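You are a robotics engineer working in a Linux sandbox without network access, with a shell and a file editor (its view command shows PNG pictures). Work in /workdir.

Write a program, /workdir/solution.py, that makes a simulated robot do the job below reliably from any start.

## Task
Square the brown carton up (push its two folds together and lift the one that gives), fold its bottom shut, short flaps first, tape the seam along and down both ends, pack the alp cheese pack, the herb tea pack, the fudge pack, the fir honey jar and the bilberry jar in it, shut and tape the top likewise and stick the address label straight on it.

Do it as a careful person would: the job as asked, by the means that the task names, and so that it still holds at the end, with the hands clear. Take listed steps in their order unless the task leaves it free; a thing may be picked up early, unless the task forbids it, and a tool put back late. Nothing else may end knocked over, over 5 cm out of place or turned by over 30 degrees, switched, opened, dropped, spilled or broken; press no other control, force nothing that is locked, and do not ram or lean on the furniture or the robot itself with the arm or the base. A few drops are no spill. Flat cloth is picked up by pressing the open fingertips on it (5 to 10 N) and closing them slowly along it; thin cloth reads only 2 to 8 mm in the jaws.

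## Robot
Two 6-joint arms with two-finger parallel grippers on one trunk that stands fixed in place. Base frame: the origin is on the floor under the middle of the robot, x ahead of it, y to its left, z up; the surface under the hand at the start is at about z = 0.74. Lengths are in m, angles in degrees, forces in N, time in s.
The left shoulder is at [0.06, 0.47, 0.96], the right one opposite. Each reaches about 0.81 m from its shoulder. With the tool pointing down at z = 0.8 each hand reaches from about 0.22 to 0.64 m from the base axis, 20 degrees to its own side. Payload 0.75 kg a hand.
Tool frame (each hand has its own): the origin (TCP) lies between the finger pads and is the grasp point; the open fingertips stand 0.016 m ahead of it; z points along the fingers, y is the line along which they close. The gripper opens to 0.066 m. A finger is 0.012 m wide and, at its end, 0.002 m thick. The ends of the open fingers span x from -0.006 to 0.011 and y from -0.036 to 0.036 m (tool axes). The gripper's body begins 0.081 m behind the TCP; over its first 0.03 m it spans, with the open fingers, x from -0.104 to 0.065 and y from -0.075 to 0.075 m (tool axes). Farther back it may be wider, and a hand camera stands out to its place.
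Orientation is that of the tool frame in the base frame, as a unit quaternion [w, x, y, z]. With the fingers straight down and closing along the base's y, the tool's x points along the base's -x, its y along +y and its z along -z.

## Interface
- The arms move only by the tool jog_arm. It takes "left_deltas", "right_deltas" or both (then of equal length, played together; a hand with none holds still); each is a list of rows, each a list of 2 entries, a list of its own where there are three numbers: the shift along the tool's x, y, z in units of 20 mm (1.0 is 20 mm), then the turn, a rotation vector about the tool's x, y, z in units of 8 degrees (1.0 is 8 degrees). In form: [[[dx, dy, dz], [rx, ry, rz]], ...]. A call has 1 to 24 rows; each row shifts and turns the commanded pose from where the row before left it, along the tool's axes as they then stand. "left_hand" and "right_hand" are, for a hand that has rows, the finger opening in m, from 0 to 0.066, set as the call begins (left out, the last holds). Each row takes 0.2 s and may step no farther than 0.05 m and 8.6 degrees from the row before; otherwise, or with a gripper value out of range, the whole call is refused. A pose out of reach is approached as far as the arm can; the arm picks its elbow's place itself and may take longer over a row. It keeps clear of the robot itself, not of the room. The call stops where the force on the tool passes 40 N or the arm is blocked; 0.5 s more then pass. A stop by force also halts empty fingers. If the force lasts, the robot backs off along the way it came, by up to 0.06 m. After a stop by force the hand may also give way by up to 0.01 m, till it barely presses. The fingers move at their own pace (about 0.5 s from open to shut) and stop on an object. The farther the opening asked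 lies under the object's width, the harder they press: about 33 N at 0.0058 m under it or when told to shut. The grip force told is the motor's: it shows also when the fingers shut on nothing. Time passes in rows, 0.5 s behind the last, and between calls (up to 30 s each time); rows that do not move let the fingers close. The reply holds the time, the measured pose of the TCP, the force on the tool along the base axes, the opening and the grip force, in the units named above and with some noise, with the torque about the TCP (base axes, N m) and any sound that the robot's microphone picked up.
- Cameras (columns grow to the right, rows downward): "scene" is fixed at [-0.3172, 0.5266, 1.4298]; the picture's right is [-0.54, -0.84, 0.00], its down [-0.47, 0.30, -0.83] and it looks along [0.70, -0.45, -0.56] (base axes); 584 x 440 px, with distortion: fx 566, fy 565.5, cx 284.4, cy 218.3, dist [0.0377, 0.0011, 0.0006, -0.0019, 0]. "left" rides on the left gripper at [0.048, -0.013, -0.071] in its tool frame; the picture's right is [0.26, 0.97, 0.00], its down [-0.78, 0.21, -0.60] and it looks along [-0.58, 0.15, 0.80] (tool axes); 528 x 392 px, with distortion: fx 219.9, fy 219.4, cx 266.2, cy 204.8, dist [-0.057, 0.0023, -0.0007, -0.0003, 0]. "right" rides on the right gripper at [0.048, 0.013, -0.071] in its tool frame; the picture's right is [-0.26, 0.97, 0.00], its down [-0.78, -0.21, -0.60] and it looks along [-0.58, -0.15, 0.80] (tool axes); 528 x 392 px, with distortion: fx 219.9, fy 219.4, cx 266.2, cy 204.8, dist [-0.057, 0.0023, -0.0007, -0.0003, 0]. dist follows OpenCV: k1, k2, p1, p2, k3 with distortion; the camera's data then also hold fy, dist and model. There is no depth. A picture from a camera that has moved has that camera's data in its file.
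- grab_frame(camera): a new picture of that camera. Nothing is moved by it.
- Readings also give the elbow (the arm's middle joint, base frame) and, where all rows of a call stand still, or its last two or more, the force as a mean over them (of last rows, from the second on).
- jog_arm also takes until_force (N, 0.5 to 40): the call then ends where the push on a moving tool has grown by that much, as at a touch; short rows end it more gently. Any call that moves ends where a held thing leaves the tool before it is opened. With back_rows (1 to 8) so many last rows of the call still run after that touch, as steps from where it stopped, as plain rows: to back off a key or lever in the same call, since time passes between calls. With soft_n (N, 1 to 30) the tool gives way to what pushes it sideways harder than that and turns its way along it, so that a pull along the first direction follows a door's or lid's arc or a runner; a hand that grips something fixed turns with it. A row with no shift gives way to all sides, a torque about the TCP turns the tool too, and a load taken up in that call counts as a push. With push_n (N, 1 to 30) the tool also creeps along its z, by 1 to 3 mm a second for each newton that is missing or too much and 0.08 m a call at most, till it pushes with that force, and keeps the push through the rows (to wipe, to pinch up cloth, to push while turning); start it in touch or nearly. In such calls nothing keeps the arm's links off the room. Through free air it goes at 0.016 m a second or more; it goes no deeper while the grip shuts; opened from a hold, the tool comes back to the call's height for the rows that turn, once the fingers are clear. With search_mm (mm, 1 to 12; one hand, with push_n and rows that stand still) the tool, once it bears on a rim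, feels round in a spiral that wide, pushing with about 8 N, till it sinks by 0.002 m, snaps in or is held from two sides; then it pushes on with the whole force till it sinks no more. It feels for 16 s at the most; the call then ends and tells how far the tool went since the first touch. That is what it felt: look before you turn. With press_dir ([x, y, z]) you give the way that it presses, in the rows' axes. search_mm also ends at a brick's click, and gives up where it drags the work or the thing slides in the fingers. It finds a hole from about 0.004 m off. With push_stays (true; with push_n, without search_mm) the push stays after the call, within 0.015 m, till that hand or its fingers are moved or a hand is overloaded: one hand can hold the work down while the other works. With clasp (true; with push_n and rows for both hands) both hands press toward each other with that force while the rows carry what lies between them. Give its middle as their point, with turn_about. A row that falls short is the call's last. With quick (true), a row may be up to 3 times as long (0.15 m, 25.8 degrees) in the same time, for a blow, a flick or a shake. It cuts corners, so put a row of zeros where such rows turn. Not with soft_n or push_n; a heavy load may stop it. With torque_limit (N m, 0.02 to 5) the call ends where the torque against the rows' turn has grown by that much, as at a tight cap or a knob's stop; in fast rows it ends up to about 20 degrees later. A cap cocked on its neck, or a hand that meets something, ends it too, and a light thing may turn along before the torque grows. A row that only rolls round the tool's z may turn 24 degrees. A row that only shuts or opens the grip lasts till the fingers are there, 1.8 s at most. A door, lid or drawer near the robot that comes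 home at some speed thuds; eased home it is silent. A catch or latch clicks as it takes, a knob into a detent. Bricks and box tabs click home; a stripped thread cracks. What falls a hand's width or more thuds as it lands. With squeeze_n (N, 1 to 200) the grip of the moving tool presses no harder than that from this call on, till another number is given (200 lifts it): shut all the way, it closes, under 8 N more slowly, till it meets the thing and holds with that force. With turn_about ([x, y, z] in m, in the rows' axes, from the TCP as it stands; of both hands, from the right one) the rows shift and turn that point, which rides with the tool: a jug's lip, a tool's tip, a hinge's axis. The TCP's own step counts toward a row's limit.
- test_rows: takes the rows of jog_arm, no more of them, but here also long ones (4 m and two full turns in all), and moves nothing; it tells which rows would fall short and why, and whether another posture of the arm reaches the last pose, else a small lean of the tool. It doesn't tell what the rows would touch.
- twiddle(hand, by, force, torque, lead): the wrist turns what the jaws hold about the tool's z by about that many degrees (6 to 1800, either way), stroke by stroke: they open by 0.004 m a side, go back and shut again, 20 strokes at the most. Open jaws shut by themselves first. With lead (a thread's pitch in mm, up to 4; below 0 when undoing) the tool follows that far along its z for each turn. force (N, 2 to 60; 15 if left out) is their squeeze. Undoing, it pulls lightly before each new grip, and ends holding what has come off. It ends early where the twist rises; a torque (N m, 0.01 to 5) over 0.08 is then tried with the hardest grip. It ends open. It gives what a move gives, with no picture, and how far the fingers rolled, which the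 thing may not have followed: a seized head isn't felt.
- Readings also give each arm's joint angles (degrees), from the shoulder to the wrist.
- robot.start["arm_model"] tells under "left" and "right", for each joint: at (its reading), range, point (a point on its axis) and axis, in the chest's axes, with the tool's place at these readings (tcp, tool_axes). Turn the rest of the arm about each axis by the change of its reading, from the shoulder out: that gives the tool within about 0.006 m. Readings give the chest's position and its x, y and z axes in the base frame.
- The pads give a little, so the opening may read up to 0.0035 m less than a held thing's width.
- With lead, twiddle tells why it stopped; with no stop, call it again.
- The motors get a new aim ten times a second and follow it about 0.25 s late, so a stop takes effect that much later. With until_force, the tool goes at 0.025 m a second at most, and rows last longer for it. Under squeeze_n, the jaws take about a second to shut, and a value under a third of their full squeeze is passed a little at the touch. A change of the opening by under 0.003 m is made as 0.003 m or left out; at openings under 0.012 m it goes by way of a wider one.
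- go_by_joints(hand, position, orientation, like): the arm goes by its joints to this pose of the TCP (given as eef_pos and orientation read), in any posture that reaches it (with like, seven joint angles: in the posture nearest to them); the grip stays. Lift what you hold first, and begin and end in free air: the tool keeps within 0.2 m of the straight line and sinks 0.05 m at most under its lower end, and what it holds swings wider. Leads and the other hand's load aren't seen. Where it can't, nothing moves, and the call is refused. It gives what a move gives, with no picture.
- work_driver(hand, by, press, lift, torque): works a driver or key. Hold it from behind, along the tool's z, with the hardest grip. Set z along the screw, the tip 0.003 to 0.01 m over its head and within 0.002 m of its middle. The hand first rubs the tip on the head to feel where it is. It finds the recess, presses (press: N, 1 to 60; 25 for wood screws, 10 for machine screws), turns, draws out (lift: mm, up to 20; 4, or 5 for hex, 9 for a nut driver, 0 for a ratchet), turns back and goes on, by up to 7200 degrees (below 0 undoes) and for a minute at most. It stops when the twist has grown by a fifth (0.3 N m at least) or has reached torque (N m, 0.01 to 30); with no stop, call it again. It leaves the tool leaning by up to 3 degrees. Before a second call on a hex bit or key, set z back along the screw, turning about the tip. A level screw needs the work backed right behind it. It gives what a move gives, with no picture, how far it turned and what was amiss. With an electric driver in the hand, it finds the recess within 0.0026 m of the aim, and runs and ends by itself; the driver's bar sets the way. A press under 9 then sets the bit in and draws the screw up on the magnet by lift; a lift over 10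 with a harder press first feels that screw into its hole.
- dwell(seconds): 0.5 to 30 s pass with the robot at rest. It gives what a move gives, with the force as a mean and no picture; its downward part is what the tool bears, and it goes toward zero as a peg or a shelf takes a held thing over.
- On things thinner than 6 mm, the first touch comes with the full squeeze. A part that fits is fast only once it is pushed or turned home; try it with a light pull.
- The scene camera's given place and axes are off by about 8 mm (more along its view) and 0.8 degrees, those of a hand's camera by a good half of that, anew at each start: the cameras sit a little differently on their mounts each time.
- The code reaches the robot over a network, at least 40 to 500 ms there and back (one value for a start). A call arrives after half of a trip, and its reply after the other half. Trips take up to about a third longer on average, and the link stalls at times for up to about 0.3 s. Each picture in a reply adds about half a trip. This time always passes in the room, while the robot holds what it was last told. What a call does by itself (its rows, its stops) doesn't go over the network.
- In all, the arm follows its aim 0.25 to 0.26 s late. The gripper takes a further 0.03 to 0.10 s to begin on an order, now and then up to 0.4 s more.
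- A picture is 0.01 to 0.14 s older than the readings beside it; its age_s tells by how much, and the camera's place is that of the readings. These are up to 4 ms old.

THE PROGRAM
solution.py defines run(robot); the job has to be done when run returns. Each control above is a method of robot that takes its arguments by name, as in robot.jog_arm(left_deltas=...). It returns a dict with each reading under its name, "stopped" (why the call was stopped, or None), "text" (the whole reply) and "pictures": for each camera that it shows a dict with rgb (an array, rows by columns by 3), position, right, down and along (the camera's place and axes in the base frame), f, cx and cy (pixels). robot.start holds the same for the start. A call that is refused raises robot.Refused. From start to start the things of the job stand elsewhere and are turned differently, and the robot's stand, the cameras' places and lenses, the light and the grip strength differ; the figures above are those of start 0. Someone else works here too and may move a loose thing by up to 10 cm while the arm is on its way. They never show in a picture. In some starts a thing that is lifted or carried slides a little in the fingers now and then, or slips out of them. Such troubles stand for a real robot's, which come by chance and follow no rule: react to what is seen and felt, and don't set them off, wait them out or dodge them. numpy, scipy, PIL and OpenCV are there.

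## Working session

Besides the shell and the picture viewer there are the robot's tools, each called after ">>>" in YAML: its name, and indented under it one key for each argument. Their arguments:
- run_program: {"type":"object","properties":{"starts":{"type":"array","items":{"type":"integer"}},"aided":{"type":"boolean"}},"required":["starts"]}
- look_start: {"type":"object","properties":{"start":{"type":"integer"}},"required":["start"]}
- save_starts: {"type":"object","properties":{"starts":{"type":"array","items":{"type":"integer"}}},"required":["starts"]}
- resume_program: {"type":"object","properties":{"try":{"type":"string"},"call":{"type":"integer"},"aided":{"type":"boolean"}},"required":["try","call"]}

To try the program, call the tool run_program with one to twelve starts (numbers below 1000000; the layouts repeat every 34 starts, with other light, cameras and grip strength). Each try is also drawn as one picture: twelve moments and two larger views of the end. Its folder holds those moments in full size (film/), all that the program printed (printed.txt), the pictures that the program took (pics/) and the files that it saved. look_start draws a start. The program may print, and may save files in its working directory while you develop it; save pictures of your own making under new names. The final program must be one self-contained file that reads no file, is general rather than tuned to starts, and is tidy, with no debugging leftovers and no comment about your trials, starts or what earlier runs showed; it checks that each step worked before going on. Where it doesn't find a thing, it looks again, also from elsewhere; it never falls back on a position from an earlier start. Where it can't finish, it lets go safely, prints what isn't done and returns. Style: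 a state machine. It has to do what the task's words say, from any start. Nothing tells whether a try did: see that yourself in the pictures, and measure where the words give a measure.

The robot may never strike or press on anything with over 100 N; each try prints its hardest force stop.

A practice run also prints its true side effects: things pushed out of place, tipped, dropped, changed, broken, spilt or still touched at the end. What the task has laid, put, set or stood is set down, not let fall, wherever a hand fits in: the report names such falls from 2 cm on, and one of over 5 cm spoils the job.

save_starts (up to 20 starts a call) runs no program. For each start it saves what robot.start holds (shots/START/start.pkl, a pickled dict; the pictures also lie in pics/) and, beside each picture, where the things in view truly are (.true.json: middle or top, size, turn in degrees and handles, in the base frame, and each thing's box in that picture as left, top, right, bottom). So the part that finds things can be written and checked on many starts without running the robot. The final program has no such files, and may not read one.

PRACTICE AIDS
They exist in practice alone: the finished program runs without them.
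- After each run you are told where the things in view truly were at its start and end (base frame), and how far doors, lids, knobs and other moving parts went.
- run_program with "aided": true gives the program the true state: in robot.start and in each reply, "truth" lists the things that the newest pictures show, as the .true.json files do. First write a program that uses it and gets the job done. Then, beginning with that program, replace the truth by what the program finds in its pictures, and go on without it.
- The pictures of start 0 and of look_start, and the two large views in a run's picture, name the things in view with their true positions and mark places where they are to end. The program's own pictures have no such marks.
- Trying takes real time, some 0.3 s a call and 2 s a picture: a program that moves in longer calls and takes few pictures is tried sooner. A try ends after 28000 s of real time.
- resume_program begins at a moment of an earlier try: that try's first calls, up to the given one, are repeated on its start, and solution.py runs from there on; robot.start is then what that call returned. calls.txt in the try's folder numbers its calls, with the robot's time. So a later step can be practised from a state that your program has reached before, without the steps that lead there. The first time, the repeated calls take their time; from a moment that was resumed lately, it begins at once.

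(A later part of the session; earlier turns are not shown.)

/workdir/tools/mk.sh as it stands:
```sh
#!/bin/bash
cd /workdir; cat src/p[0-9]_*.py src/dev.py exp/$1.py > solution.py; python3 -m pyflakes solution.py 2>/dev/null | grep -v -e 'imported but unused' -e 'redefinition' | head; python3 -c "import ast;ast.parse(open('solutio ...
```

View /workdir/tmp/m.png

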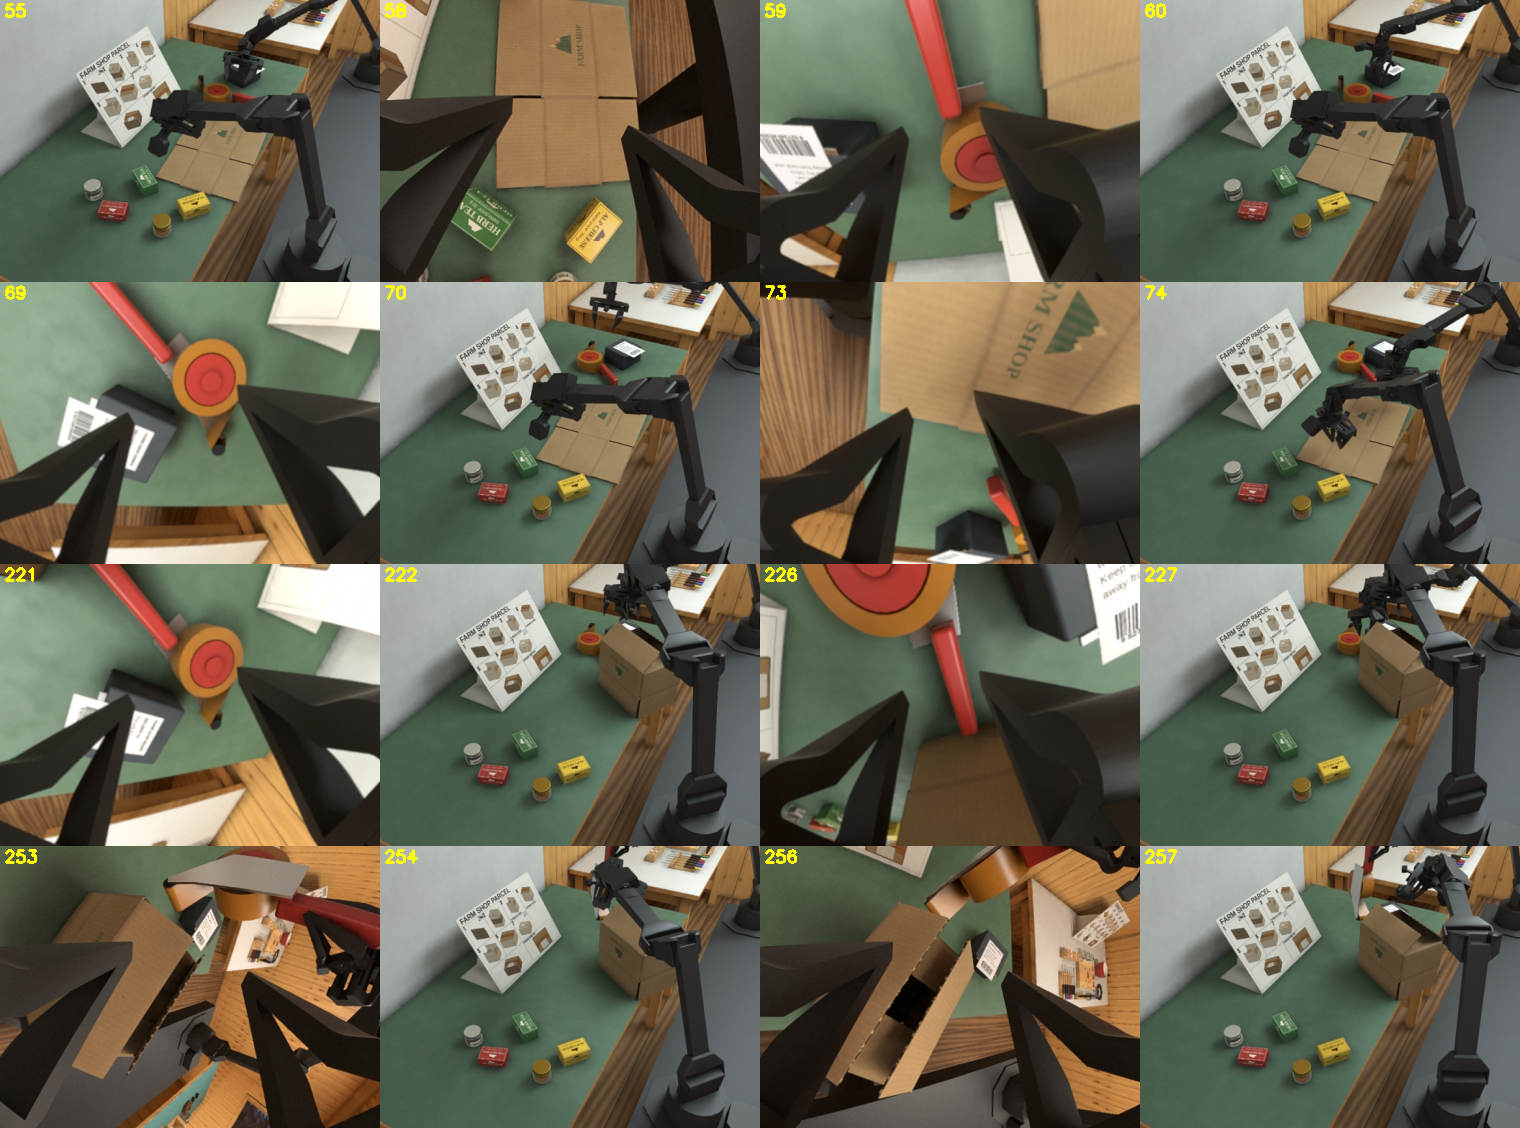

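```bash
cd /workdir && cat src/dev.py; cat src/p3_things.py | sed -n 1,140p
```

```text
# ================================================================ development wrapper
import pickle, time, traceback, io, os
np.set_printoptions(precision=3, suppress=True, linewidth=200)
class Tap:
    def __init__(s, robot):
        s.robot, s.start, s.Refused, s.n, s.truth, s.shots, s.last, s.fresh = robot, robot.start, robot.Refused, 0, {}, [], robot.start, []
        s.keep(robot.start)
    def keep(s, r):
        if 'truth' in r: s.fresh = r['truth']
        for t in r.get('truth') or []: s.truth[t['name']] = dict(t, n=s.n)
        if 'left_eef_pos' in r: s.last = r
    def __getattr__(s, name):
        f = getattr(s.robot, name)
        def call(**k):
            r = f(**k); s.n += 1; s.keep(r)
            if 'left_eef_pos' in r: LOG.append(dict(n=s.n, t=r['time'], truth=r.get('truth'), stopped=r['stopped'], heard=r.get('heard'), text=' '.join(f'{x}: {r[x]}' for x in r if 'reach' in x), **{h: dict(pos=r[h+'_eef_pos'], quat=r[h+'_orientation'], q=r[h+'_joint angles'], F=r[h+'_contact_force'], gap=r[h+'_finger_gap'], aim=a.aim.copy(), off=a.offsets.copy(), push=a.push.copy()) for h, a in zip(('left','right'), BODY[0].arms)}))
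            if name == 'jog_arm' and LOG[-1]['text']: print('      REACH', s.n, LOG[-1]['text'][:300])
            if name == 'grab_frame':
                b = BODY[0]
                s.shots.append(dict(n=s.n, cam=k['camera'], truth=r.get('truth'), read=[a.read.copy() for a in b.arms], gap=[b.opening(a) for a in b.arms], load=[a.load for a in b.arms], offsets=[a.offsets.copy() for a in b.arms]))
            return r
        return call
class Dump(pickle.Pickler):
    def persistent_id(s, o):
        if isinstance(o, Tap): return 'tap'
        if isinstance(o, type) and globals().get(o.__name__) is o and o.__module__ == Tap.__module__: return o.__name__
class Load(pickle.Unpickler):
    def persistent_load(s, name): return TAP[0] if name == 'tap' else globals()[name]
TAP, BODY, LOG, VERBOSE = [], [], [], False
_init = Body.__init__
def _body(s, robot): BODY[:] = [s]; _init(s, robot)
Body.__init__ = _body
def run(robot):
    TAP[:] = [Tap(robot)]; t0 = time.time()
    try: main(TAP[0])
    except Exception as e: print('EXC', repr(e)[:300], [(f.name, f.lineno) for f in traceback.extract_tb(e.__traceback__)][2:])
    pickle.dump(TAP[0].shots, open('shots.pkl', 'wb')); pickle.dump(LOG, open('log.pkl', 'wb')); print(f'calls {TAP[0].n} real {time.time()-t0:.0f}s cpu {time.process_time():.0f}s'); print(' ' * 6000)

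def say(*a): print(f'[{TAP[0].n} {BODY[0].reply["time"]:.0f}s]',' '.join(' '.join(map(str,a)).split()).replace('[ ','[').replace('. ',' ').replace('.]',']'))
def wall(): return ([t['now'] for t in TAP[0].fresh if t['name'] in('brown carton left wall','brown carton right wall')]+[None])[0]
def true_box():
    T={t['name'][13:]:t for t in TAP[0].fresh or [] if t['name'].startswith('brown carton')}
    V={'back bottom flap':(-.056,0,.08675),'front bottom flap':(-.056,0,-.08675),'back top flap':(.056,0,.08675),'front top flap':(.056,0,-.08675),
       'left bottom flap':(-.052,.12175,0),'right bottom flap':(-.052,-.12175,0),'left top flap':(.052,.12175,0),'right top flap':(.052,-.12175,0)}
    a=[(V[k],T[k]['pivot']) for k in V if k in T]
    if len(a)<3: return 'unseen'
    m=np.array([x[0] for x in a]); w=np.array([x[1] for x in a]); R=Rotation.align_vectors(w-w.mean(0),m-m.mean(0))[0].as_matrix(); c=w.mean(0)-R@m.mean(0)
    ax=[t['axis'] for k,t in T.items() if k[:4] in('back','fron') and 'flap' in k]
    return f"{c} az {wrap(azimuth(vec(*ax[0]))-90,180)+90 if ax else 0:.0f} up {R[2,0]:.2f} "+' '.join(f"{k[0]}{k.split()[1][0].upper()}{t['now']:.0f}" for k,t in sorted(T.items()) if 'now' in t and abs(t['now'])>1.5)
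_found=Carton.found
def found(s,views,*a):
    c,r=_found(s,views,*a); say('  box',c.frame[:3,3],f'az {wrap(azimuth(c.frame[:3,0])-90,180)+90:.0f} sh {c.shear:.0f}',c.upper.round(),f'sup {r.support:.2f}','| true',true_box())
    FITS.append(dict(n=TAP[0].n,k=len(views),frame=c.frame,shear=c.shear,upper=c.upper.copy(),lower=c.lower,before=(s.frame,s.shear,s.upper.copy()),args=a)); return c,r
Carton.found=found; FITS=[]
_find=Thing.find
def find(s,views,*a):
    ok=_find(s,views,*a); t=TAP[0].truth.get(s.name if 'gun' not in s.name else 'red tape gun')
    if len(views)<10 or not ok: say('  thing',s.name,ok and s.place,t and (t['centre'],t.get('yaw')))
    return ok
Thing.find=find
def drive(robot,resume=None,until='done',state=None,fix=None):
    if resume:
        robot.n=resume[1]; job=Load(open(f'/workdir/runs/{resume[0]}/snap_{resume[1]}.pkl','rb')).load(); BODY[:]=[job.body]
        for a in job.arms:
            for k,v in Arm(a.name).__dict__.items(): a.__dict__.setdefault(k,v)
        if not hasattr(job,'fields'):
            st=pickle.load(open(f"/workdir/shots/{int(resume[0].split('start')[1])%34}/start.pkl",'rb')); b=Body.__new__(Body); b.left,b.right=b.arms=Arm('left'),Arm('right'); b.sounds=[]; b.note(st)
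            job.fields={a:View(Camera(a.name,c),st['pictures'][a.name],[c],[OPEN]) for a,c in zip(job.arms,b.arms)}
        if state: job.state=state
        if fix: fix(job)
    else: job=Job(robot)
    for v in job.fields.values(): v.rgb=v.brightness=v.roughness=None
    try:
        while job.state not in(until,'done'):
            Dump(open(f'snap_{robot.n}.pkl','wb')).dump(job); say(job.state); job.step()
        Dump(open(f'snap_{robot.n}.pkl','wb')).dump(job); say('end')
    finally:
        pickle.dump(dict(fits=FITS,offsets=[a.offsets for a in job.arms],cams=[(c.correction,c.table_colour) for c in job.cameras.values()]),open('extra.pkl','wb'))
    return job
def true_carton(job):
    T={t['name'][13:]:t for t in TAP[0].fresh or [] if t['name'].startswith('brown carton')}
    V={'back bottom flap':(-.056,0,.08675),'front bottom flap':(-.056,0,-.08675),'back top flap':(.056,0,.08675),'front top flap':(.056,0,-.08675),
       'left bottom flap':(-.052,.12175,0),'right bottom flap':(-.052,-.12175,0),'left top flap':(.052,.12175,0),'right top flap':(.052,-.12175,0)}
    P={'':(0,0,-.08675),'back wall':(0,0,.08675),'left wall':(0,.12175,0),'right wall':(0,-.12175,0)}
    a=[(V[k],T[k]['pivot']) for k in V if k in T]+[(P[k],T[k]['centre']) for k in P if k in T]
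    if len(a)<3: return None
    m=np.array([x[0] for x in a]); w=np.array([x[1] for x in a]); R=Rotation.align_vectors(w-w.mean(0),m-m.mean(0))[0].as_matrix(); c=w.mean(0)-R@m.mean(0)
    x=R[:,1]*np.sign(R[:,1]@job.carton.frame[:3,0]); z=R[:,0]*np.sign(R[:,0]@job.carton.frame[:3,2])
    return pose(c,np.column_stack([x,np.cross(z,x),z]))
def true_gun_frame(job):
    t=[t for t in TAP[0].fresh or [] if t['name']=='red tape gun']
    if not t: return None
    t=t[0]; c=vec(*t['centre']); v=c-vec(*t['handles'][0]); y=-job.right.where[:3,1]
    R=Rotation.align_vectors([unit(v),y],[unit(vec(0.094,0.0163,0)),Y],weights=[10,1])[0].as_matrix()
    return pose(c-R@vec(-0.141,0.051,0.029),R)
def true_gun(job):
    G,C=true_gun_frame(job),true_carton(job)
    if G is None or C is None: return 'unseen'
    b=within(job.carton.frame,carry(job.right.where@job.held,ROLLER))-TOP*Z
    fl=[round(t['now']) for t in TAP[0].fresh if 'flap' in t['name'] and t['name'][13:17] in('back','fron') and ('top' if job.upright else 'bottom') in t['name']]
    return f"true {((within(C,carry(G,ROLLER))-TOP*Z)*1000).round()} own {(b*1000).round()} box {(C[:3,3]*1000).round()} {azimuth(C[:3,0]):.0f} {min(fl+[99])} F {(job.body.force(job.right)@C[:3,:3]).round()} {(job.body.force(job.left)@C[:3,:3]).round()}"
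def mark(job): Dump(open(f'snap_{TAP[0].n}.pkl','wb')).dump(job); say('mark')
def true_thing(job, thing):
    t=[t for t in (job.snap('left','right','scene') and 0 or TAP[0].truth.values()) if t['name']==thing.name and t['n']>TAP[0].n-3]; C=true_carton(job)
    if not t or C is None: return 'unseen'
    return f"{(within(C,vec(*t[0]['centre']))*1000).round()} yaw {wrap(t[0].get('yaw',0)-azimuth(C[:3,0]),180):.0f} box {(C[:3,3]*1000).round()} {azimuth(C[:3,0]):.0f} { {k:v for k,v in t[0].items() if k not in ('name','box','centre','yaw','n','size')} }"
def true_label(job):
    t=[t for t in TAP[0].fresh or [] if t['name']=='address label']; C=true_carton(job)
    if C is None: C=job.carton.frame
    if not t: return 'unseen'
    return f"{((within(C,vec(*t[0]['centre']))-TOP*Z)*1000).round()} yaw {wrap(t[0].get('yaw',0)+90-azimuth(C[:3,0]),180):.0f} tilt {t[0].get('tilt')} {t[0].get('foot_top_z')}"

# ---------------------------------------------------------------- the things

HALF_LENGTH, HALF_WIDTH, FLAP, BOARD = 0.12175, 0.08675, 0.086, 0.0035
HINGES = vec(0.052, 0.056, 0.052, 0.056)        # from the middle of the walls: end, side, end, side
END, SIDE, TOP = HALF_LENGTH + BOARD / 2, HALF_WIDTH + BOARD / 2, HINGES[1] + BOARD     # the outside, once it is shut


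def panels(starts, ends, upper, lower):
    """The outer faces of four walls, anticlockwise round z, then of their upper and their lower flaps."""
    along = ends - starts
    outward = np.cross(unit(along), Z)
    faces = [(starts + BOARD / 2 * outward - HINGES[:, None] * Z, along, 2 * HINGES[:, None] * Z)]
    for up, angles in (Z, upper[:, None]), (-Z, lower[:, None]):
        normal = cos(angles) * outward + sin(angles) * up
        faces.append((starts + 0.003 * unit(along) + HINGES[:, None] * up + BOARD / 2 * normal,
                      along - 0.006 * unit(along), FLAP * (cos(angles) * up - sin(angles) * outward)))
    return np.concatenate([np.stack(face, 1) for face in faces])


@dataclass
class Carton:
    """The opened carton. Its frame lies in the middle of the walls, with x along the seam and z out of one end.

    The flaps at that end, folded in by the angles in upper, are those at +x, +y, -x and -y.
    """
    frame: np.ndarray
    shear: float = 90.0
    upper: np.ndarray = field(default_factory=lambda: np.zeros(4))
    lower: np.ndarray = field(default_factory=lambda: np.zeros(4))

    @property
    def corners(self):
        return vec((1,), (1,), (-1,), (-1,)) * HALF_LENGTH * X + vec((-1,), (1,), (1,), (-1,)) * HALF_WIDTH * heading(self.shear)

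    @property
    def shape(self):
        return placed(self.frame, panels(self.corners, np.roll(self.corners, -1, 0), self.upper, self.lower))

    @property
    def rims(self):
        """Points along the free edges of the upper flaps."""
        return np.concatenate(vec((1, 0, 1), (1, 0.5, 1), (1, 1, 1)) @ self.shape[4:8])

    @property
    def blocks(self):
        half = vec(HALF_LENGTH + HALF_WIDTH * abs(cos(self.shear)), HALF_WIDTH, HINGES[1]) + BOARD / 2
        return [Block(self.frame, half)] + self.panel_blocks[4:]

    @property
    def panel_blocks(self):
        return [Block(pose(corner + (a + b) / 2, axes_from(np.cross(a, b), b)),
                      vec(np.linalg.norm(a), np.linalg.norm(b), BOARD) / 2) for corner, a, b in self.shape]

    def outward(self, flap):
        return self.frame[:3, :3] @ heading(90 * flap)

    def normal(self, flap, angle):
        """Straight out of the outer face of one of the upper flaps, when that is folded by an angle."""
        return cos(angle) * self.outward(flap) + sin(angle) * self.frame[:3, 2]

    def on_flap(self, flap, angle, radius, along=0.0, off=0.0):
        """A point over a flap's middle plane: radius from its crease, along the crease (x or y) and off the plane."""
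        hinge = heading(90 * flap) * (HALF_LENGTH, HALF_WIDTH, 0) + HINGES[flap] * Z + along * (X if flap % 2 else Y)
        return carry(self.frame, hinge) + radius * self.normal(flap, angle + 90) + off * self.normal(flap, angle)

    def sought(self, views):
        """The carton shifted and turned to where its outline best shows in some views."""
        patch = vec(*itertools.product(*[np.arange(-2, 3) * 0.016] * 2, [0]))
        best, most = self, -np.inf
        for x, y, turn in itertools.product((-0.08, 0, 0.08), (-0.08, 0, 0.08), range(-40, 41, 8)):
            frame = pose(self.frame[:3, 3] + (x, y, 0), spin(Z, turn) @ self.frame[:3, :3])
            scores = outline_score(views, "card", replace(self, frame=frame).shape, patch)
            if scores.max() > most:
                best, most = replace(self, frame=shifted(frame, patch[scores.argmax()])), scores.max()
        return best

    def flap_angle(self, views, flap, angles):
        """Of some angles, the one at which an upper flap shows best. In doubt it stays where it is thought to be."""
        def score(angle):
            shape = replace(self, upper=np.where(np.arange(4) == flap, angle, self.upper)).shape
            return sum(face_score(view, shape, 4 + flap) for view in views) - 0.25 * min(abs(angle - self.upper[flap]), 16)

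        return max(angles, key=score)

    def found(self, views, hiders, shift, turn, shear, flaps):
        """The carton as it shows in some views, given how far each of its measures may be off, and the fit."""
        def model(values):
            rise = self.frame[2, 1] * HALF_WIDTH * (sin(self.shear + values[3]) - sin(self.shear))
            frame = pose(self.frame[:3, 3] + (*values[:2], rise), spin(Z, values[2]) @ self.frame[:3, :3])
            return Carton(frame, self.shear + values[3], self.upper + values[4:], self.lower)

        spread = np.maximum(np.r_[shift, shift, turn, shear, np.zeros(4) + flaps], 1e-4)
        result = fit(views, lambda values: model(values).shape, "card", np.zeros(8), spread,
                     max(2 * shift, 0.02), 0.008, hiders, creases=True)
        return model(result.values), result


# The carton's axes when it lies with its bottom toward the robot.
LYING = np.column_stack([-Y, Z, -X])
FOLD = 0.205                # from the middle of the flat carton to either fold
FLAT = placed(pose(axes=LYING), panels(
    vec((0.035, 0.0022, 0), (0.205, 0.0123, 0), (-0.035, 0.0118, 0), (-0.205, 0.0018, 0)),
    vec((0.205, 0.0082, 0), (-0.035, 0.0123, 0), (-0.205, 0.0058, 0), (0.035, 0.0018, 0)), np.zeros(4), np.zeros(4)))


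def lying(place, shear):
    return on_table(*place) @ pose((BOARD / 2 + HALF_WIDTH * sin(shear)) * Z, LYING)


def flat_of(carton):
    """Where the lying carton would be if it were folded flat."""
    middle = carry(carton.frame, (FOLD - 0.12 - HALF_WIDTH * cos(carton.shear)) * X)
    return vec(*middle[:2], azimuth(-carton.frame[:3, 2]))


def calibrate(views, cameras, guess):
    """Finds the flat carton, and with it the errors of the arms' readings and of the cameras' places."""
    def share(camera, values):
        first = 3 + 12 * cameras.index(camera)
        return values[first:first + 6], values[first + 6:first + 12]

    spread = [0.03, 0.03, 5]
    for camera in cameras:
        spread += [3] * 6 + [0.003] * 3 + [0.4] * 3 if camera.arm else [1e-3] * 6 + [0.006] * 3 + [0.6] * 3
    result = fit(views, lambda values: placed(on_table(*values[:3]), FLAT), "card",
                 np.r_[guess, np.zeros(12 * len(cameras))], spread, reach=0.06,
                 place=lambda view, values: view.frame(*share(view.camera, values)))
    for camera in cameras:
        offsets, camera.correction = share(camera, result.values)
        if camera.arm:
            camera.arm.offsets = offsets
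    return result


TOPPLED = pose((-0.0245, 0, 0.0255), spin(Y, 90))       # a jar's frame when it lies on its side, its lid toward x


@dataclass(eq=False)
class Thing:
```

```bash
cd /workdir && bash tools/mk.sh j && tail -2 solution.py
```

```text
    return f"{((within(C,vec(*t[0]['centre']))-TOP*Z)*1000).round()} yaw {wrap(t[0].get('yaw',0)+90-azimuth(C[:3,0]),180):.0f} tilt {t[0].get('tilt')} {t[0].get('foot_top_z')}"
def main(robot): drive(robot)
```

>>> run_program:
  starts: [121,124,125,126,127,128,129,130,131,132,133,134]
  aided: true

```text
start 121: the program ran to its end; ended at 488 s after 281 calls; force stops 3, the hardest at 40 N; side effects: none; picture: runs/096_start121/film.png
truly, at the start (base frame, m): brown carton middle [0.454, 0.193, 0.742], turned -85.0 degrees; alp cheese pack middle [0.413, 0.384, 0.761], turned 50.0 degrees; brown carton inside top [0.404, 0.189, 0.828], turned -85.0 degrees; herb tea pack middle [0.594, 0.365, 0.762], turned -34.0 degrees; fudge pack middle [0.616, 0.505, 0.756], turned 20.0 degrees; fir honey jar middle [0.458, 0.491, 0.764], turned 47.0 degrees; bilberry jar middle [0.714, 0.472, 0.764], turned -84.0 degrees; address label middle [0.527, -0.366, 0.815], turned -110.0 degrees; brown carton back bottom flap middle [0.37, 0.015, 0.752], turned to 0.0 degrees (shut 90.0, open 0.0); brown carton front bottom flap middle [0.355, 0.185, 0.742], turned to 0.0 degrees (shut 90.0, open 0.0); brown carton back wall middle [0.468, 0.023, 0.752], turned to 178.0 degrees (shut 90.0, open 0.0); brown carton left bottom flap middle [0.356, 0.22, 0.749], turned to 0.0 degrees (shut 90.0, open 0.0); brown carton left wall middle [0.451, 0.228, 0.749], turned to 2.0 degrees (shut 90.0, open 0.0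); brown carton back top flap middle [0.567, 0.032, 0.752], turned to 0.0 degrees (shut 90.0, open 0.0); brown carton left top flap middle [0.546, 0.236, 0.749], turned to 0.0 degrees (shut 90.0, open 0.0); brown carton front top flap middle [0.552, 0.201, 0.742], turned to 0.0 degrees (shut 90.0, open 0.0)
truly, at the end (base frame, m): brown carton middle [0.349, -0.148, 0.881], turned -28.0 degrees; alp cheese pack middle [0.413, 0.384, 0.761], turned 50.0 degrees; brown carton inside top [0.39, -0.071, 0.931], turned -28.0 degrees; herb tea pack middle [0.594, 0.365, 0.762], turned -34.0 degrees; fudge pack middle [0.616, 0.505, 0.756], turned 20.0 degrees; fir honey jar middle [0.458, 0.491, 0.764], turned 47.0 degrees; bilberry jar middle [0.714, 0.472, 0.764], turned -84.0 degrees; address label middle [0.526, -0.366, 0.815], turned -109.0 degrees; brown carton front bottom flap middle [0.364, -0.119, 0.965], turned to 49.2 degrees (shut 90.0, open 0.0); brown carton right bottom flap middle [0.463, -0.108, 0.934], turned to 88.9 degrees (shut 90.0, open 0.0); label feeder middle [0.55, -0.375, 0.777], turned -109.0 degrees; brown carton front top flap middle [0.349, -0.147, 0.783], turned to 0.8 degrees (shut 90.0, open 0.0); brown carton left bottom flap middle [0.323, -0.037, 0.934], turned to 88.8 degrees (shut 90.0, open 0.0); brown carton back bottom flap middle [0.421, -0.027, 0.965], turned to 49.5 degrees (shut 90.0, open 0.0); brown carton right top flap middle [0.5, -0.13, 0.787], turned to -0.0 degrees (shut 90.0, open 0.0); brown carton left wall middle [0.285, -0.015, 0.881], turned to 87.7 degrees (shut 90.0, open 0.0)
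truly, parts that move: brown carton back bottom flap turns from 90 (shut) to 0 (open) degrees: 0 at the start, -2.5 to 90.3 on the way, 49.5 at the end; brown carton front bottom flap turns from 90 (shut) to 0 (open) degrees: 0 at the start, -1.5 to 90.3 on the way, 49.2 at the end; brown carton back wall turns from 90 (shut) to 0 (open) degrees: 178 at the start, 46.6 to 178 on the way, 92.3 at the end; brown carton left bottom flap turns from 90 (shut) to 0 (open) degrees: 0 at the start, 0 to 139.8 on the way, 88.8 at the end; brown carton left wall turns from 90 (shut) to 0 (open) degrees: 2 at the start, 2 to 133.4 on the way, 87.7 at the end; brown carton back top flap turns from 90 (shut) to 0 (open) degrees: 0 at the start, -0.7 to 1.9 on the way, 1.9 at the end; brown carton left top flap turns from 90 (shut) to 0 (open) degrees: 0 at the start, 0 to 0 on the way, 0 at the end; brown carton front top flap turns from 90 (shut) to 0 (open) degrees: 0 at the start, 0 to 2.1 on the way, 0.8 at the end

start 124: the program ran to its end; ended at 239 s after 156 calls; force stops 0; side effects: none; picture: runs/096_start124/film.png
truly, at the start (base frame, m): brown carton middle [0.328, 0.112, 0.742], turned -76.0 degrees; alp cheese pack middle [0.325, 0.362, 0.761], turned -92.0 degrees; brown carton inside top [0.28, 0.1, 0.828], turned -76.0 degrees; herb tea pack middle [0.451, 0.348, 0.762], turned -125.0 degrees; fudge pack middle [0.576, 0.248, 0.756], turned -133.0 degrees; fir honey jar middle [0.348, 0.476, 0.764], turned -121.0 degrees; bilberry jar middle [0.474, 0.474, 0.764], turned 60.0 degrees; address label middle [0.301, -0.423, 0.815], turned -79.0 degrees; brown carton back wall middle [0.369, -0.053, 0.752], turned to 178.0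 degrees (shut 90.0, open 0.0); brown carton back bottom flap middle [0.273, -0.077, 0.752], turned to 0.0 degrees (shut 90.0, open 0.0); brown carton back top flap middle [0.465, -0.03, 0.752], turned to 0.0 degrees (shut 90.0, open 0.0); brown carton left wall middle [0.32, 0.146, 0.749], turned to 2.0 degrees (shut 90.0, open 0.0); brown carton front bottom flap middle [0.232, 0.088, 0.742], turned to 0.0 degrees (shut 90.0, open 0.0); brown carton front top flap middle [0.424, 0.135, 0.742], turned to 0.0 degrees (shut 90.0, open 0.0); brown carton left bottom flap middle [0.228, 0.123, 0.749], turned to 0.0 degrees (shut 90.0, open 0.0); brown carton left top flap middle [0.412, 0.168, 0.749], turned to 0.0 degrees (shut 90.0, open 0.0)
truly, at the end (base frame, m): brown carton middle [0.408, -0.018, 0.742], turned -112.0 degrees; alp cheese pack middle [0.325, 0.362, 0.761], turned -92.0 degrees; herb tea pack middle [0.451, 0.348, 0.762], turned -125.0 degrees; fudge pack middle [0.578, 0.249, 0.756], turned -130.0 degrees; fir honey jar middle [0.348, 0.476, 0.764], turned -121.0 degrees; bilberry jar middle [0.474, 0.474, 0.764], turned 60.0 degrees; address label middle [0.301, -0.423, 0.815], turned -79.0 degrees; label feeder middle [0.327, -0.418, 0.777], turned -79.0 degrees; red tape gun middle [0.39, -0.272, 0.769], turned -7.0 degrees; brown carton right top flap middle [0.45, -0.165, 0.829], turned to 0.0 degrees (shut 90.0, open 0.0); brown carton right wall middle [0.362, -0.129, 0.829], turned to 90.7 degrees (shut 90.0, open 0.0); brown carton left bottom flap middle [0.367, 0.132, 0.829], turned to 0.0 degrees (shut 90.0, open 0.0); brown carton right bottom flap middle [0.274, -0.094, 0.829], turned to -0.0 degrees (shut 90.0, open 0.0); brown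 carton left wall middle [0.454, 0.096, 0.829], turned to 90.7 degrees (shut 90.0, open 0.0); brown carton back bottom flap middle [0.317, 0.022, 0.915], turned to 0.0 degrees (shut 90.0, open 0.0); brown carton back top flap middle [0.5, -0.053, 0.915], turned to 0.0 degrees (shut 90.0, open 0.0)
truly, parts that move: brown carton back wall turns from 90 (shut) to 0 (open) degrees: 178 at the start, 45 to 178 on the way, 89.3 at the end; brown carton back bottom flap turns from 90 (shut) to 0 (open) degrees: 0 at the start, 0 to 0 on the way, 0 at the end; brown carton back top flap turns from 90 (shut) to 0 (open) degrees: 0 at the start, 0 to 0 on the way, 0 at the end; brown carton left wall turns from 90 (shut) to 0 (open) degrees: 2 at the start, 2 to 135 on the way, 90.7 at the end; brown carton front bottom flap turns from 90 (shut) to 0 (open) degrees: 0 at the start, 0 to 0 on the way, 0 at the end; brown carton front top flap turns from 90 (shut) to 0 (open) degrees: 0 at the start, 0 to 0.1 on the way, 0.1 at the end; brown carton left bottom flap turns from 90 (shut) to 0 (open) degrees: 0 at the start, 0 to 0 on the way, 0 at the end; brown carton left top flap turns from 90 (shut) to 0 (open) degrees: 0 at the start, 0 to 0 on the way, 0 at the end

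start 125: the program ran to its end; ended at 1329 s after 753 calls; force stops 0; side effects: none; picture: runs/096_start125/film.png
truly, at the start (base frame, m): brown carton middle [0.418, 0.085, 0.742], turned -90.0 degrees; alp cheese pack middle [0.294, 0.259, 0.761], turned 21.0 degrees; brown carton inside top [0.368, 0.085, 0.828], turned -90.0 degrees; herb tea pack middle [0.342, 0.406, 0.762], turned -75.0 degrees; fudge pack middle [0.574, 0.297, 0.756], turned -161.0 degrees; fir honey jar middle [0.504, 0.48, 0.764], turned 170.0 degrees; bilberry jar middle [0.458, 0.356, 0.764], turned 95.0 degrees; address label middle [0.393, -0.45, 0.815], turned -90.0 degrees; brown carton back bottom flap middle [0.319, -0.085, 0.752], turned to 0.0 degrees (shut 90.0, open 0.0); brown carton back wall middle [0.418, -0.085, 0.752], turned to 178.0 degrees (shut 90.0, open 0.0); brown carton front bottom flap middle [0.319, 0.085, 0.742], turned to 0.0 degrees (shut 90.0, open 0.0); brown carton left bottom flap middle [0.323, 0.12, 0.749], turned to 0.0 degrees (shut 90.0, open 0.0); brown carton left wall middle [0.418, 0.12, 0.749], turned to 2.0 degrees (shut 90.0, open 0.0); brown carton back top flap middle [0.517, -0.085, 0.752], turned to 0.0 degrees (shut 90.0, open 0.0); brown carton front top flap middle [0.517, 0.085, 0.742], turned to 0.0 degrees (shut 90.0, open 0.0); brown carton left top flap middle [0.513, 0.12, 0.749], turned to 0.0 degrees (shut 90.0, open 0.0)
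truly, at the end (base frame, m): brown carton middle [0.398, 0.064, 0.797], turned -24.0 degrees; address label middle [0.35, -0.051, 0.855], turned 66.0 degrees; label feeder middle [0.419, -0.45, 0.777], turned -90.0 degrees; red tape gun middle [0.445, -0.291, 0.769], turned 7.0 degrees; brown carton back wall middle [0.329, -0.095, 0.797], turned to 91.0 degrees (shut 90.0, open 0.0); brown carton back top flap middle [0.347, -0.056, 0.853], turned to 90.2 degrees (shut 90.0, open 0.0); brown carton right top flap middle [0.435, -0.048, 0.849], turned to 90.0 degrees (shut 90.0, open 0.0); brown carton front top flap middle [0.38, 0.025, 0.853], turned to 90.2 degrees (shut 90.0, open 0.0); brown carton left top flap middle [0.292, 0.018, 0.849], turned to 90.0 degrees (shut 90.0, open 0.0); brown carton right wall middle [0.474, -0.066, 0.797], turned to 89.0 degrees (shut 90.0, open 0.0); brown carton left wall middle [0.252, 0.035, 0.797], turned to 89.0 degrees (shut 90.0, open 0.0)
truly, parts that move: brown carton back bottom flap turns from 90 (shut) to 0 (open) degrees: 0 at the start, -2.5 to 90.5 on the way, 90 at the end; brown carton back wall turns from 90 (shut) to 0 (open) degrees: 178 at the start, 45 to 178 on the way, 91 at the end; brown carton front bottom flap turns from 90 (shut) to 0 (open) degrees: 0 at the start, 0 to 90.5 on the way, 90 at the end; brown carton left bottom flap turns from 90 (shut) to 0 (open) degrees: 0 at the start, 0 to 148.1 on the way, 89.7 at the end; brown carton left wall turns from 90 (shut) to 0 (open) degrees: 2 at the start, 2 to 135 on the way, 89 at the end; brown carton back top flap turns from 90 (shut) to 0 (open) degrees: 0 at the start, -85.9 to 90.3 on the way, 90.2 at the end; brown carton front top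 flap turns from 90 (shut) to 0 (open) degrees: 0 at the start, -81.2 to 90.3 on the way, 90.2 at the end; brown carton left top flap turns from 90 (shut) to 0 (open) degrees: 0 at the start, -88.9 to 124.8 on the way, 90 at the end

start 126: the program ran to its end; ended at 1247 s after 759 calls; force stops 0; side effects: none; picture: runs/096_start126/film.png
truly, at the start (base frame, m): brown carton middle [0.397, 0.053, 0.742], turned -74.0 degrees; alp cheese pack middle [0.286, 0.268, 0.761], turned 174.0 degrees; brown carton inside top [0.349, 0.04, 0.828], turned -74.0 degrees; herb tea pack middle [0.49, 0.284, 0.762], turned -89.0 degrees; fudge pack middle [0.408, 0.405, 0.756], turned -82.0 degrees; fir honey jar middle [0.309, 0.402, 0.764], turned -22.0 degrees; bilberry jar middle [0.502, 0.414, 0.764], turned -35.0 degrees; address label middle [0.485, -0.485, 0.815], turned -88.0 degrees; brown carton front bottom flap middle [0.302, 0.027, 0.742], turned to 0.0 degrees (shut 90.0, open 0.0); brown carton back bottom flap middle [0.348, -0.137, 0.752], turned to 0.0 degrees (shut 90.0, open 0.0); brown carton left bottom flap middle [0.296, 0.061, 0.749], turned to 0.0 degrees (shut 90.0, open 0.0); brown carton back wall middle [0.443, -0.11, 0.752], turned to 178.0 degrees (shut 90.0, open 0.0); brown carton left wall middle [0.387, 0.087, 0.749], turned to 2.0 degrees (shut 90.0, open 0.0); brown carton front top flap middle [0.492, 0.08, 0.742], turned to 0.0 degrees (shut 90.0, open 0.0); brown carton back top flap middle [0.538, -0.083, 0.752], turned to 0.0 degrees (shut 90.0, open 0.0); brown carton left top flap middle [0.479, 0.113, 0.749], turned to 0.0 degrees (shut 90.0, open 0.0)
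truly, at the end (base frame, m): brown carton middle [0.397, 0.065, 0.797], turned -27.0 degrees; address label middle [0.341, -0.049, 0.855], turned 61.0 degrees; label feeder middle [0.51, -0.484, 0.777], turned -88.0 degrees; red tape gun middle [0.494, -0.282, 0.769], turned 1.0 degrees; brown carton back wall middle [0.321, -0.091, 0.797], turned to 90.8 degrees (shut 90.0, open 0.0); brown carton back top flap middle [0.341, -0.053, 0.853], turned to 90.2 degrees (shut 90.0, open 0.0); brown carton right top flap middle [0.43, -0.049, 0.849], turned to 89.9 degrees (shut 90.0, open 0.0); brown carton front top flap middle [0.378, 0.026, 0.853], turned to 90.2 degrees (shut 90.0, open 0.0); brown carton left top flap middle [0.289, 0.023, 0.849], turned to 89.9 degrees (shut 90.0, open 0.0); brown carton right wall middle [0.468, -0.068, 0.797], turned to 89.2 degrees (shut 90.0, open 0.0); brown carton left wall middle [0.25, 0.041, 0.797], turned to 89.2 degrees (shut 90.0, open 0.0)
truly, parts that move: brown carton front bottom flap turns from 90 (shut) to 0 (open) degrees: 0 at the start, 0 to 90.3 on the way, 90 at the end; brown carton back bottom flap turns from 90 (shut) to 0 (open) degrees: 0 at the start, -2.5 to 90.3 on the way, 90 at the end; brown carton left bottom flap turns from 90 (shut) to 0 (open) degrees: 0 at the start, 0 to 138.7 on the way, 89.8 at the end; brown carton back wall turns from 90 (shut) to 0 (open) degrees: 178 at the start, 45 to 178 on the way, 90.8 at the end; brown carton left wall turns from 90 (shut) to 0 (open) degrees: 2 at the start, 2 to 135 on the way, 89.2 at the end; brown carton front top flap turns from 90 (shut) to 0 (open) degrees: 0 at the start, -83.7 to 90.3 on the way, 90.2 at the end; brown carton back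 top flap turns from 90 (shut) to 0 (open) degrees: 0 at the start, -88.1 to 90.3 on the way, 90.2 at the end; brown carton left top flap turns from 90 (shut) to 0 (open) degrees: 0 at the start, -86.6 to 127 on the way, 89.9 at the end

start 127: the program ran to its end; ended at 1495 s after 747 calls; force stops 0; side effects: none; picture: runs/096_start127/film.png
truly, at the start (base frame, m): brown carton middle [0.439, 0.139, 0.742], turned -94.0 degrees; alp cheese pack middle [0.292, 0.405, 0.761], turned -165.0 degrees; brown carton inside top [0.39, 0.142, 0.828], turned -94.0 degrees; herb tea pack middle [0.345, 0.486, 0.762], turned -6.0 degrees; fudge pack middle [0.453, 0.552, 0.756], turned -63.0 degrees; fir honey jar middle [0.568, 0.396, 0.764], turned 117.0 degrees; bilberry jar middle [0.547, 0.307, 0.764], turned 28.0 degrees; address label middle [0.393, -0.4, 0.815], turned -90.0 degrees; label feeder middle [0.419, -0.4, 0.777], turned -90.0 degrees; brown carton left bottom flap middle [0.347, 0.18, 0.749], turned to 0.0 degrees (shut 90.0, open 0.0); red tape gun middle [0.432, -0.243, 0.769], turned 5.0 degrees; brown carton left wall middle [0.441, 0.174, 0.749], turned to 2.0 degrees (shut 90.0, open 0.0); brown carton front bottom flap middle [0.341, 0.145, 0.742], turned to 0.0 degrees (shut 90.0, open 0.0); brown carton left top flap middle [0.536, 0.168, 0.749], turned to 0.0 degrees (shut 90.0, open 0.0)
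truly, at the end (base frame, m): brown carton middle [0.388, 0.056, 0.797], turned -26.0 degrees; address label middle [0.337, -0.058, 0.855], turned 63.0 degrees; label feeder middle [0.419, -0.401, 0.777], turned -90.0 degrees; red tape gun middle [0.442, -0.252, 0.769], turned 5.0 degrees; brown carton back wall middle [0.316, -0.102, 0.797], turned to 91.3 degrees (shut 90.0, open 0.0); brown carton back top flap middle [0.334, -0.063, 0.853], turned to 90.2 degrees (shut 90.0, open 0.0); brown carton right top flap middle [0.422, -0.058, 0.849], turned to 89.9 degrees (shut 90.0, open 0.0); brown carton front top flap middle [0.369, 0.017, 0.853], turned to 90.2 degrees (shut 90.0, open 0.0); brown carton right wall middle [0.462, -0.076, 0.797], turned to 88.7 degrees (shut 90.0, open 0.0); brown carton left top flap middle [0.281, 0.012, 0.849], turned to 89.9 degrees (shut 90.0, open 0.0); brown carton left wall middle [0.242, 0.029, 0.797], turned to 88.7 degrees (shut 90.0, open 0.0)
truly, parts that move: brown carton left bottom flap turns from 90 (shut) to 0 (open) degrees: 0 at the start, 0 to 147.4 on the way, 89.7 at the end; brown carton left wall turns from 90 (shut) to 0 (open) degrees: 2 at the start, 2 to 135 on the way, 88.7 at the end; brown carton front bottom flap turns from 90 (shut) to 0 (open) degrees: 0 at the start, 0 to 90.3 on the way, 90 at the end; brown carton left top flap turns from 90 (shut) to 0 (open) degrees: 0 at the start, -86.7 to 127.1 on the way, 89.9 at the end; brown carton front top flap turns from 90 (shut) to 0 (open) degrees: 0 at the start, -87.6 to 90.3 on the way, 90.2 at the end; brown carton right wall turns from 90 (shut) to 0 (open) degrees: 2 at the start, 2 to 91 on the way, 88.7 at the end; brown carton right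 bottom flap turns from 90 (shut) to 0 (open) degrees: -0 at the start, -0 to 147.7 on the way, 89.7 at the end; brown carton back bottom flap turns from 90 (shut) to 0 (open) degrees: 0 at the start, -2.5 to 90.3 on the way, 90 at the end

start 128: the program ran to its end; ended at 1191 s after 755 calls; force stops 0; side effects: none; picture: runs/096_start128/film.png
truly, at the start (base frame, m): brown carton middle [0.44, 0.028, 0.742], turned -87.0 degrees; alp cheese pack middle [0.337, 0.386, 0.761], turned 1.0 degrees; brown carton inside top [0.39, 0.026, 0.828], turned -87.0 degrees; herb tea pack middle [0.452, 0.402, 0.762], turned -158.0 degrees; fudge pack middle [0.454, 0.253, 0.756], turned 106.0 degrees; fir honey jar middle [0.558, 0.224, 0.764], turned 50.0 degrees; bilberry jar middle [0.329, 0.291, 0.764], turned -17.0 degrees; address label middle [0.396, -0.58, 0.815], turned -114.0 degrees; brown carton back bottom flap middle [0.349, -0.146, 0.752], turned to 0.0 degrees (shut 90.0, open 0.0); brown carton left bottom flap middle [0.344, 0.059, 0.749], turned to 0.0 degrees (shut 90.0, open 0.0); brown carton front bottom flap middle [0.341, 0.024, 0.742], turned to 0.0 degrees (shut 90.0, open 0.0); brown carton left wall middle [0.438, 0.063, 0.749], turned to 2.0 degrees (shut 90.0, open 0.0); brown carton right bottom flap middle [0.354, -0.181, 0.745], turned to -0.0 degrees (shut 90.0, open 0.0); brown carton back wall middle [0.447, -0.141, 0.752], turned to 178.0 degrees (shut 90.0, open 0.0); brown carton right wall middle [0.449, -0.177, 0.745], turned to 2.0 degrees (shut 90.0, open 0.0); brown carton left top flap middle [0.533, 0.068, 0.749], turned to 0.0 degrees (shut 90.0, open 0.0)
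truly, at the end (base frame, m): brown carton middle [0.388, 0.052, 0.797], turned -26.0 degrees; address label middle [0.336, -0.064, 0.855], turned 63.0 degrees; red tape gun middle [0.471, -0.377, 0.769], turned -5.0 degrees; label feeder middle [0.419, -0.59, 0.777], turned -114.0 degrees; brown carton back top flap middle [0.334, -0.067, 0.853], turned to 90.2 degrees (shut 90.0, open 0.0); brown carton back wall middle [0.315, -0.105, 0.797], turned to 91.1 degrees (shut 90.0, open 0.0); brown carton right wall middle [0.461, -0.081, 0.797], turned to 88.9 degrees (shut 90.0, open 0.0); brown carton front top flap middle [0.369, 0.013, 0.853], turned to 90.2 degrees (shut 90.0, open 0.0); brown carton left top flap middle [0.281, 0.008, 0.849], turned to 89.9 degrees (shut 90.0, open 0.0)
truly, parts that move: brown carton back bottom flap turns from 90 (shut) to 0 (open) degrees: 0 at the start, -2.5 to 90.3 on the way, 90 at the end; brown carton left bottom flap turns from 90 (shut) to 0 (open) degrees: 0 at the start, 0 to 139.1 on the way, 89.8 at the end; brown carton front bottom flap turns from 90 (shut) to 0 (open) degrees: 0 at the start, -1.5 to 90.3 on the way, 90 at the end; brown carton left wall turns from 90 (shut) to 0 (open) degrees: 2 at the start, 2 to 135 on the way, 88.9 at the end; brown carton right bottom flap turns from 90 (shut) to 0 (open) degrees: -0 at the start, -0 to 147.9 on the way, 89.7 at the end; brown carton back wall turns from 90 (shut) to 0 (open) degrees: 178 at the start, 45 to 178 on the way, 91.1 at the end; brown carton right wall turns from 90 (shut) to 0 (open) degrees: 2 at the start, 2 to 135 on the way, 88.9 at the end; brown carton left top flap turns from 90 (shut) to 0 (open) degrees: 0 at the start, -88.1 to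 127.1 on the way, 89.9 at the end

start 129: the program ran to its end; ended at 1545 s after 875 calls; force stops 0; side effects: none; picture: runs/096_start129/film.png
truly, at the start (base frame, m): brown carton middle [0.332, -0.044, 0.742], turned -83.0 degrees; alp cheese pack middle [0.235, 0.16, 0.761], turned -178.0 degrees; brown carton inside top [0.283, -0.05, 0.829], turned -83.0 degrees; herb tea pack middle [0.353, 0.177, 0.762], turned -159.0 degrees; fudge pack middle [0.541, 0.236, 0.756], turned 147.0 degrees; fir honey jar middle [0.492, 0.342, 0.764], turned -28.0 degrees; bilberry jar middle [0.247, 0.318, 0.764], turned 175.0 degrees; address label middle [0.32, -0.553, 0.815], turned -94.0 degrees; brown carton left wall middle [0.328, -0.009, 0.749], turned to 2.0 degrees (shut 90.0, open 0.0); brown carton front bottom flap middle [0.234, -0.056, 0.742], turned to 0.0 degrees (shut 90.0, open 0.0); brown carton left bottom flap middle [0.234, -0.021, 0.749], turned to 0.0 degrees (shut 90.0, open 0.0); brown carton left top flap middle [0.422, 0.003, 0.749], turned to 0.0 degrees (shut 90.0, open 0.0); brown carton back bottom flap middle [0.255, -0.225, 0.752], turned to 0.0 degrees (shut 90.0, open 0.0); brown carton back wall middle [0.353, -0.212, 0.752], turned to 178.0 degrees (shut 90.0, open 0.0); brown carton right bottom flap middle [0.263, -0.259, 0.745], turned to -0.0 degrees (shut 90.0, open 0.0); brown carton front top flap middle [0.43, -0.032, 0.742], turned to 0.0 degrees (shut 90.0, open 0.0)
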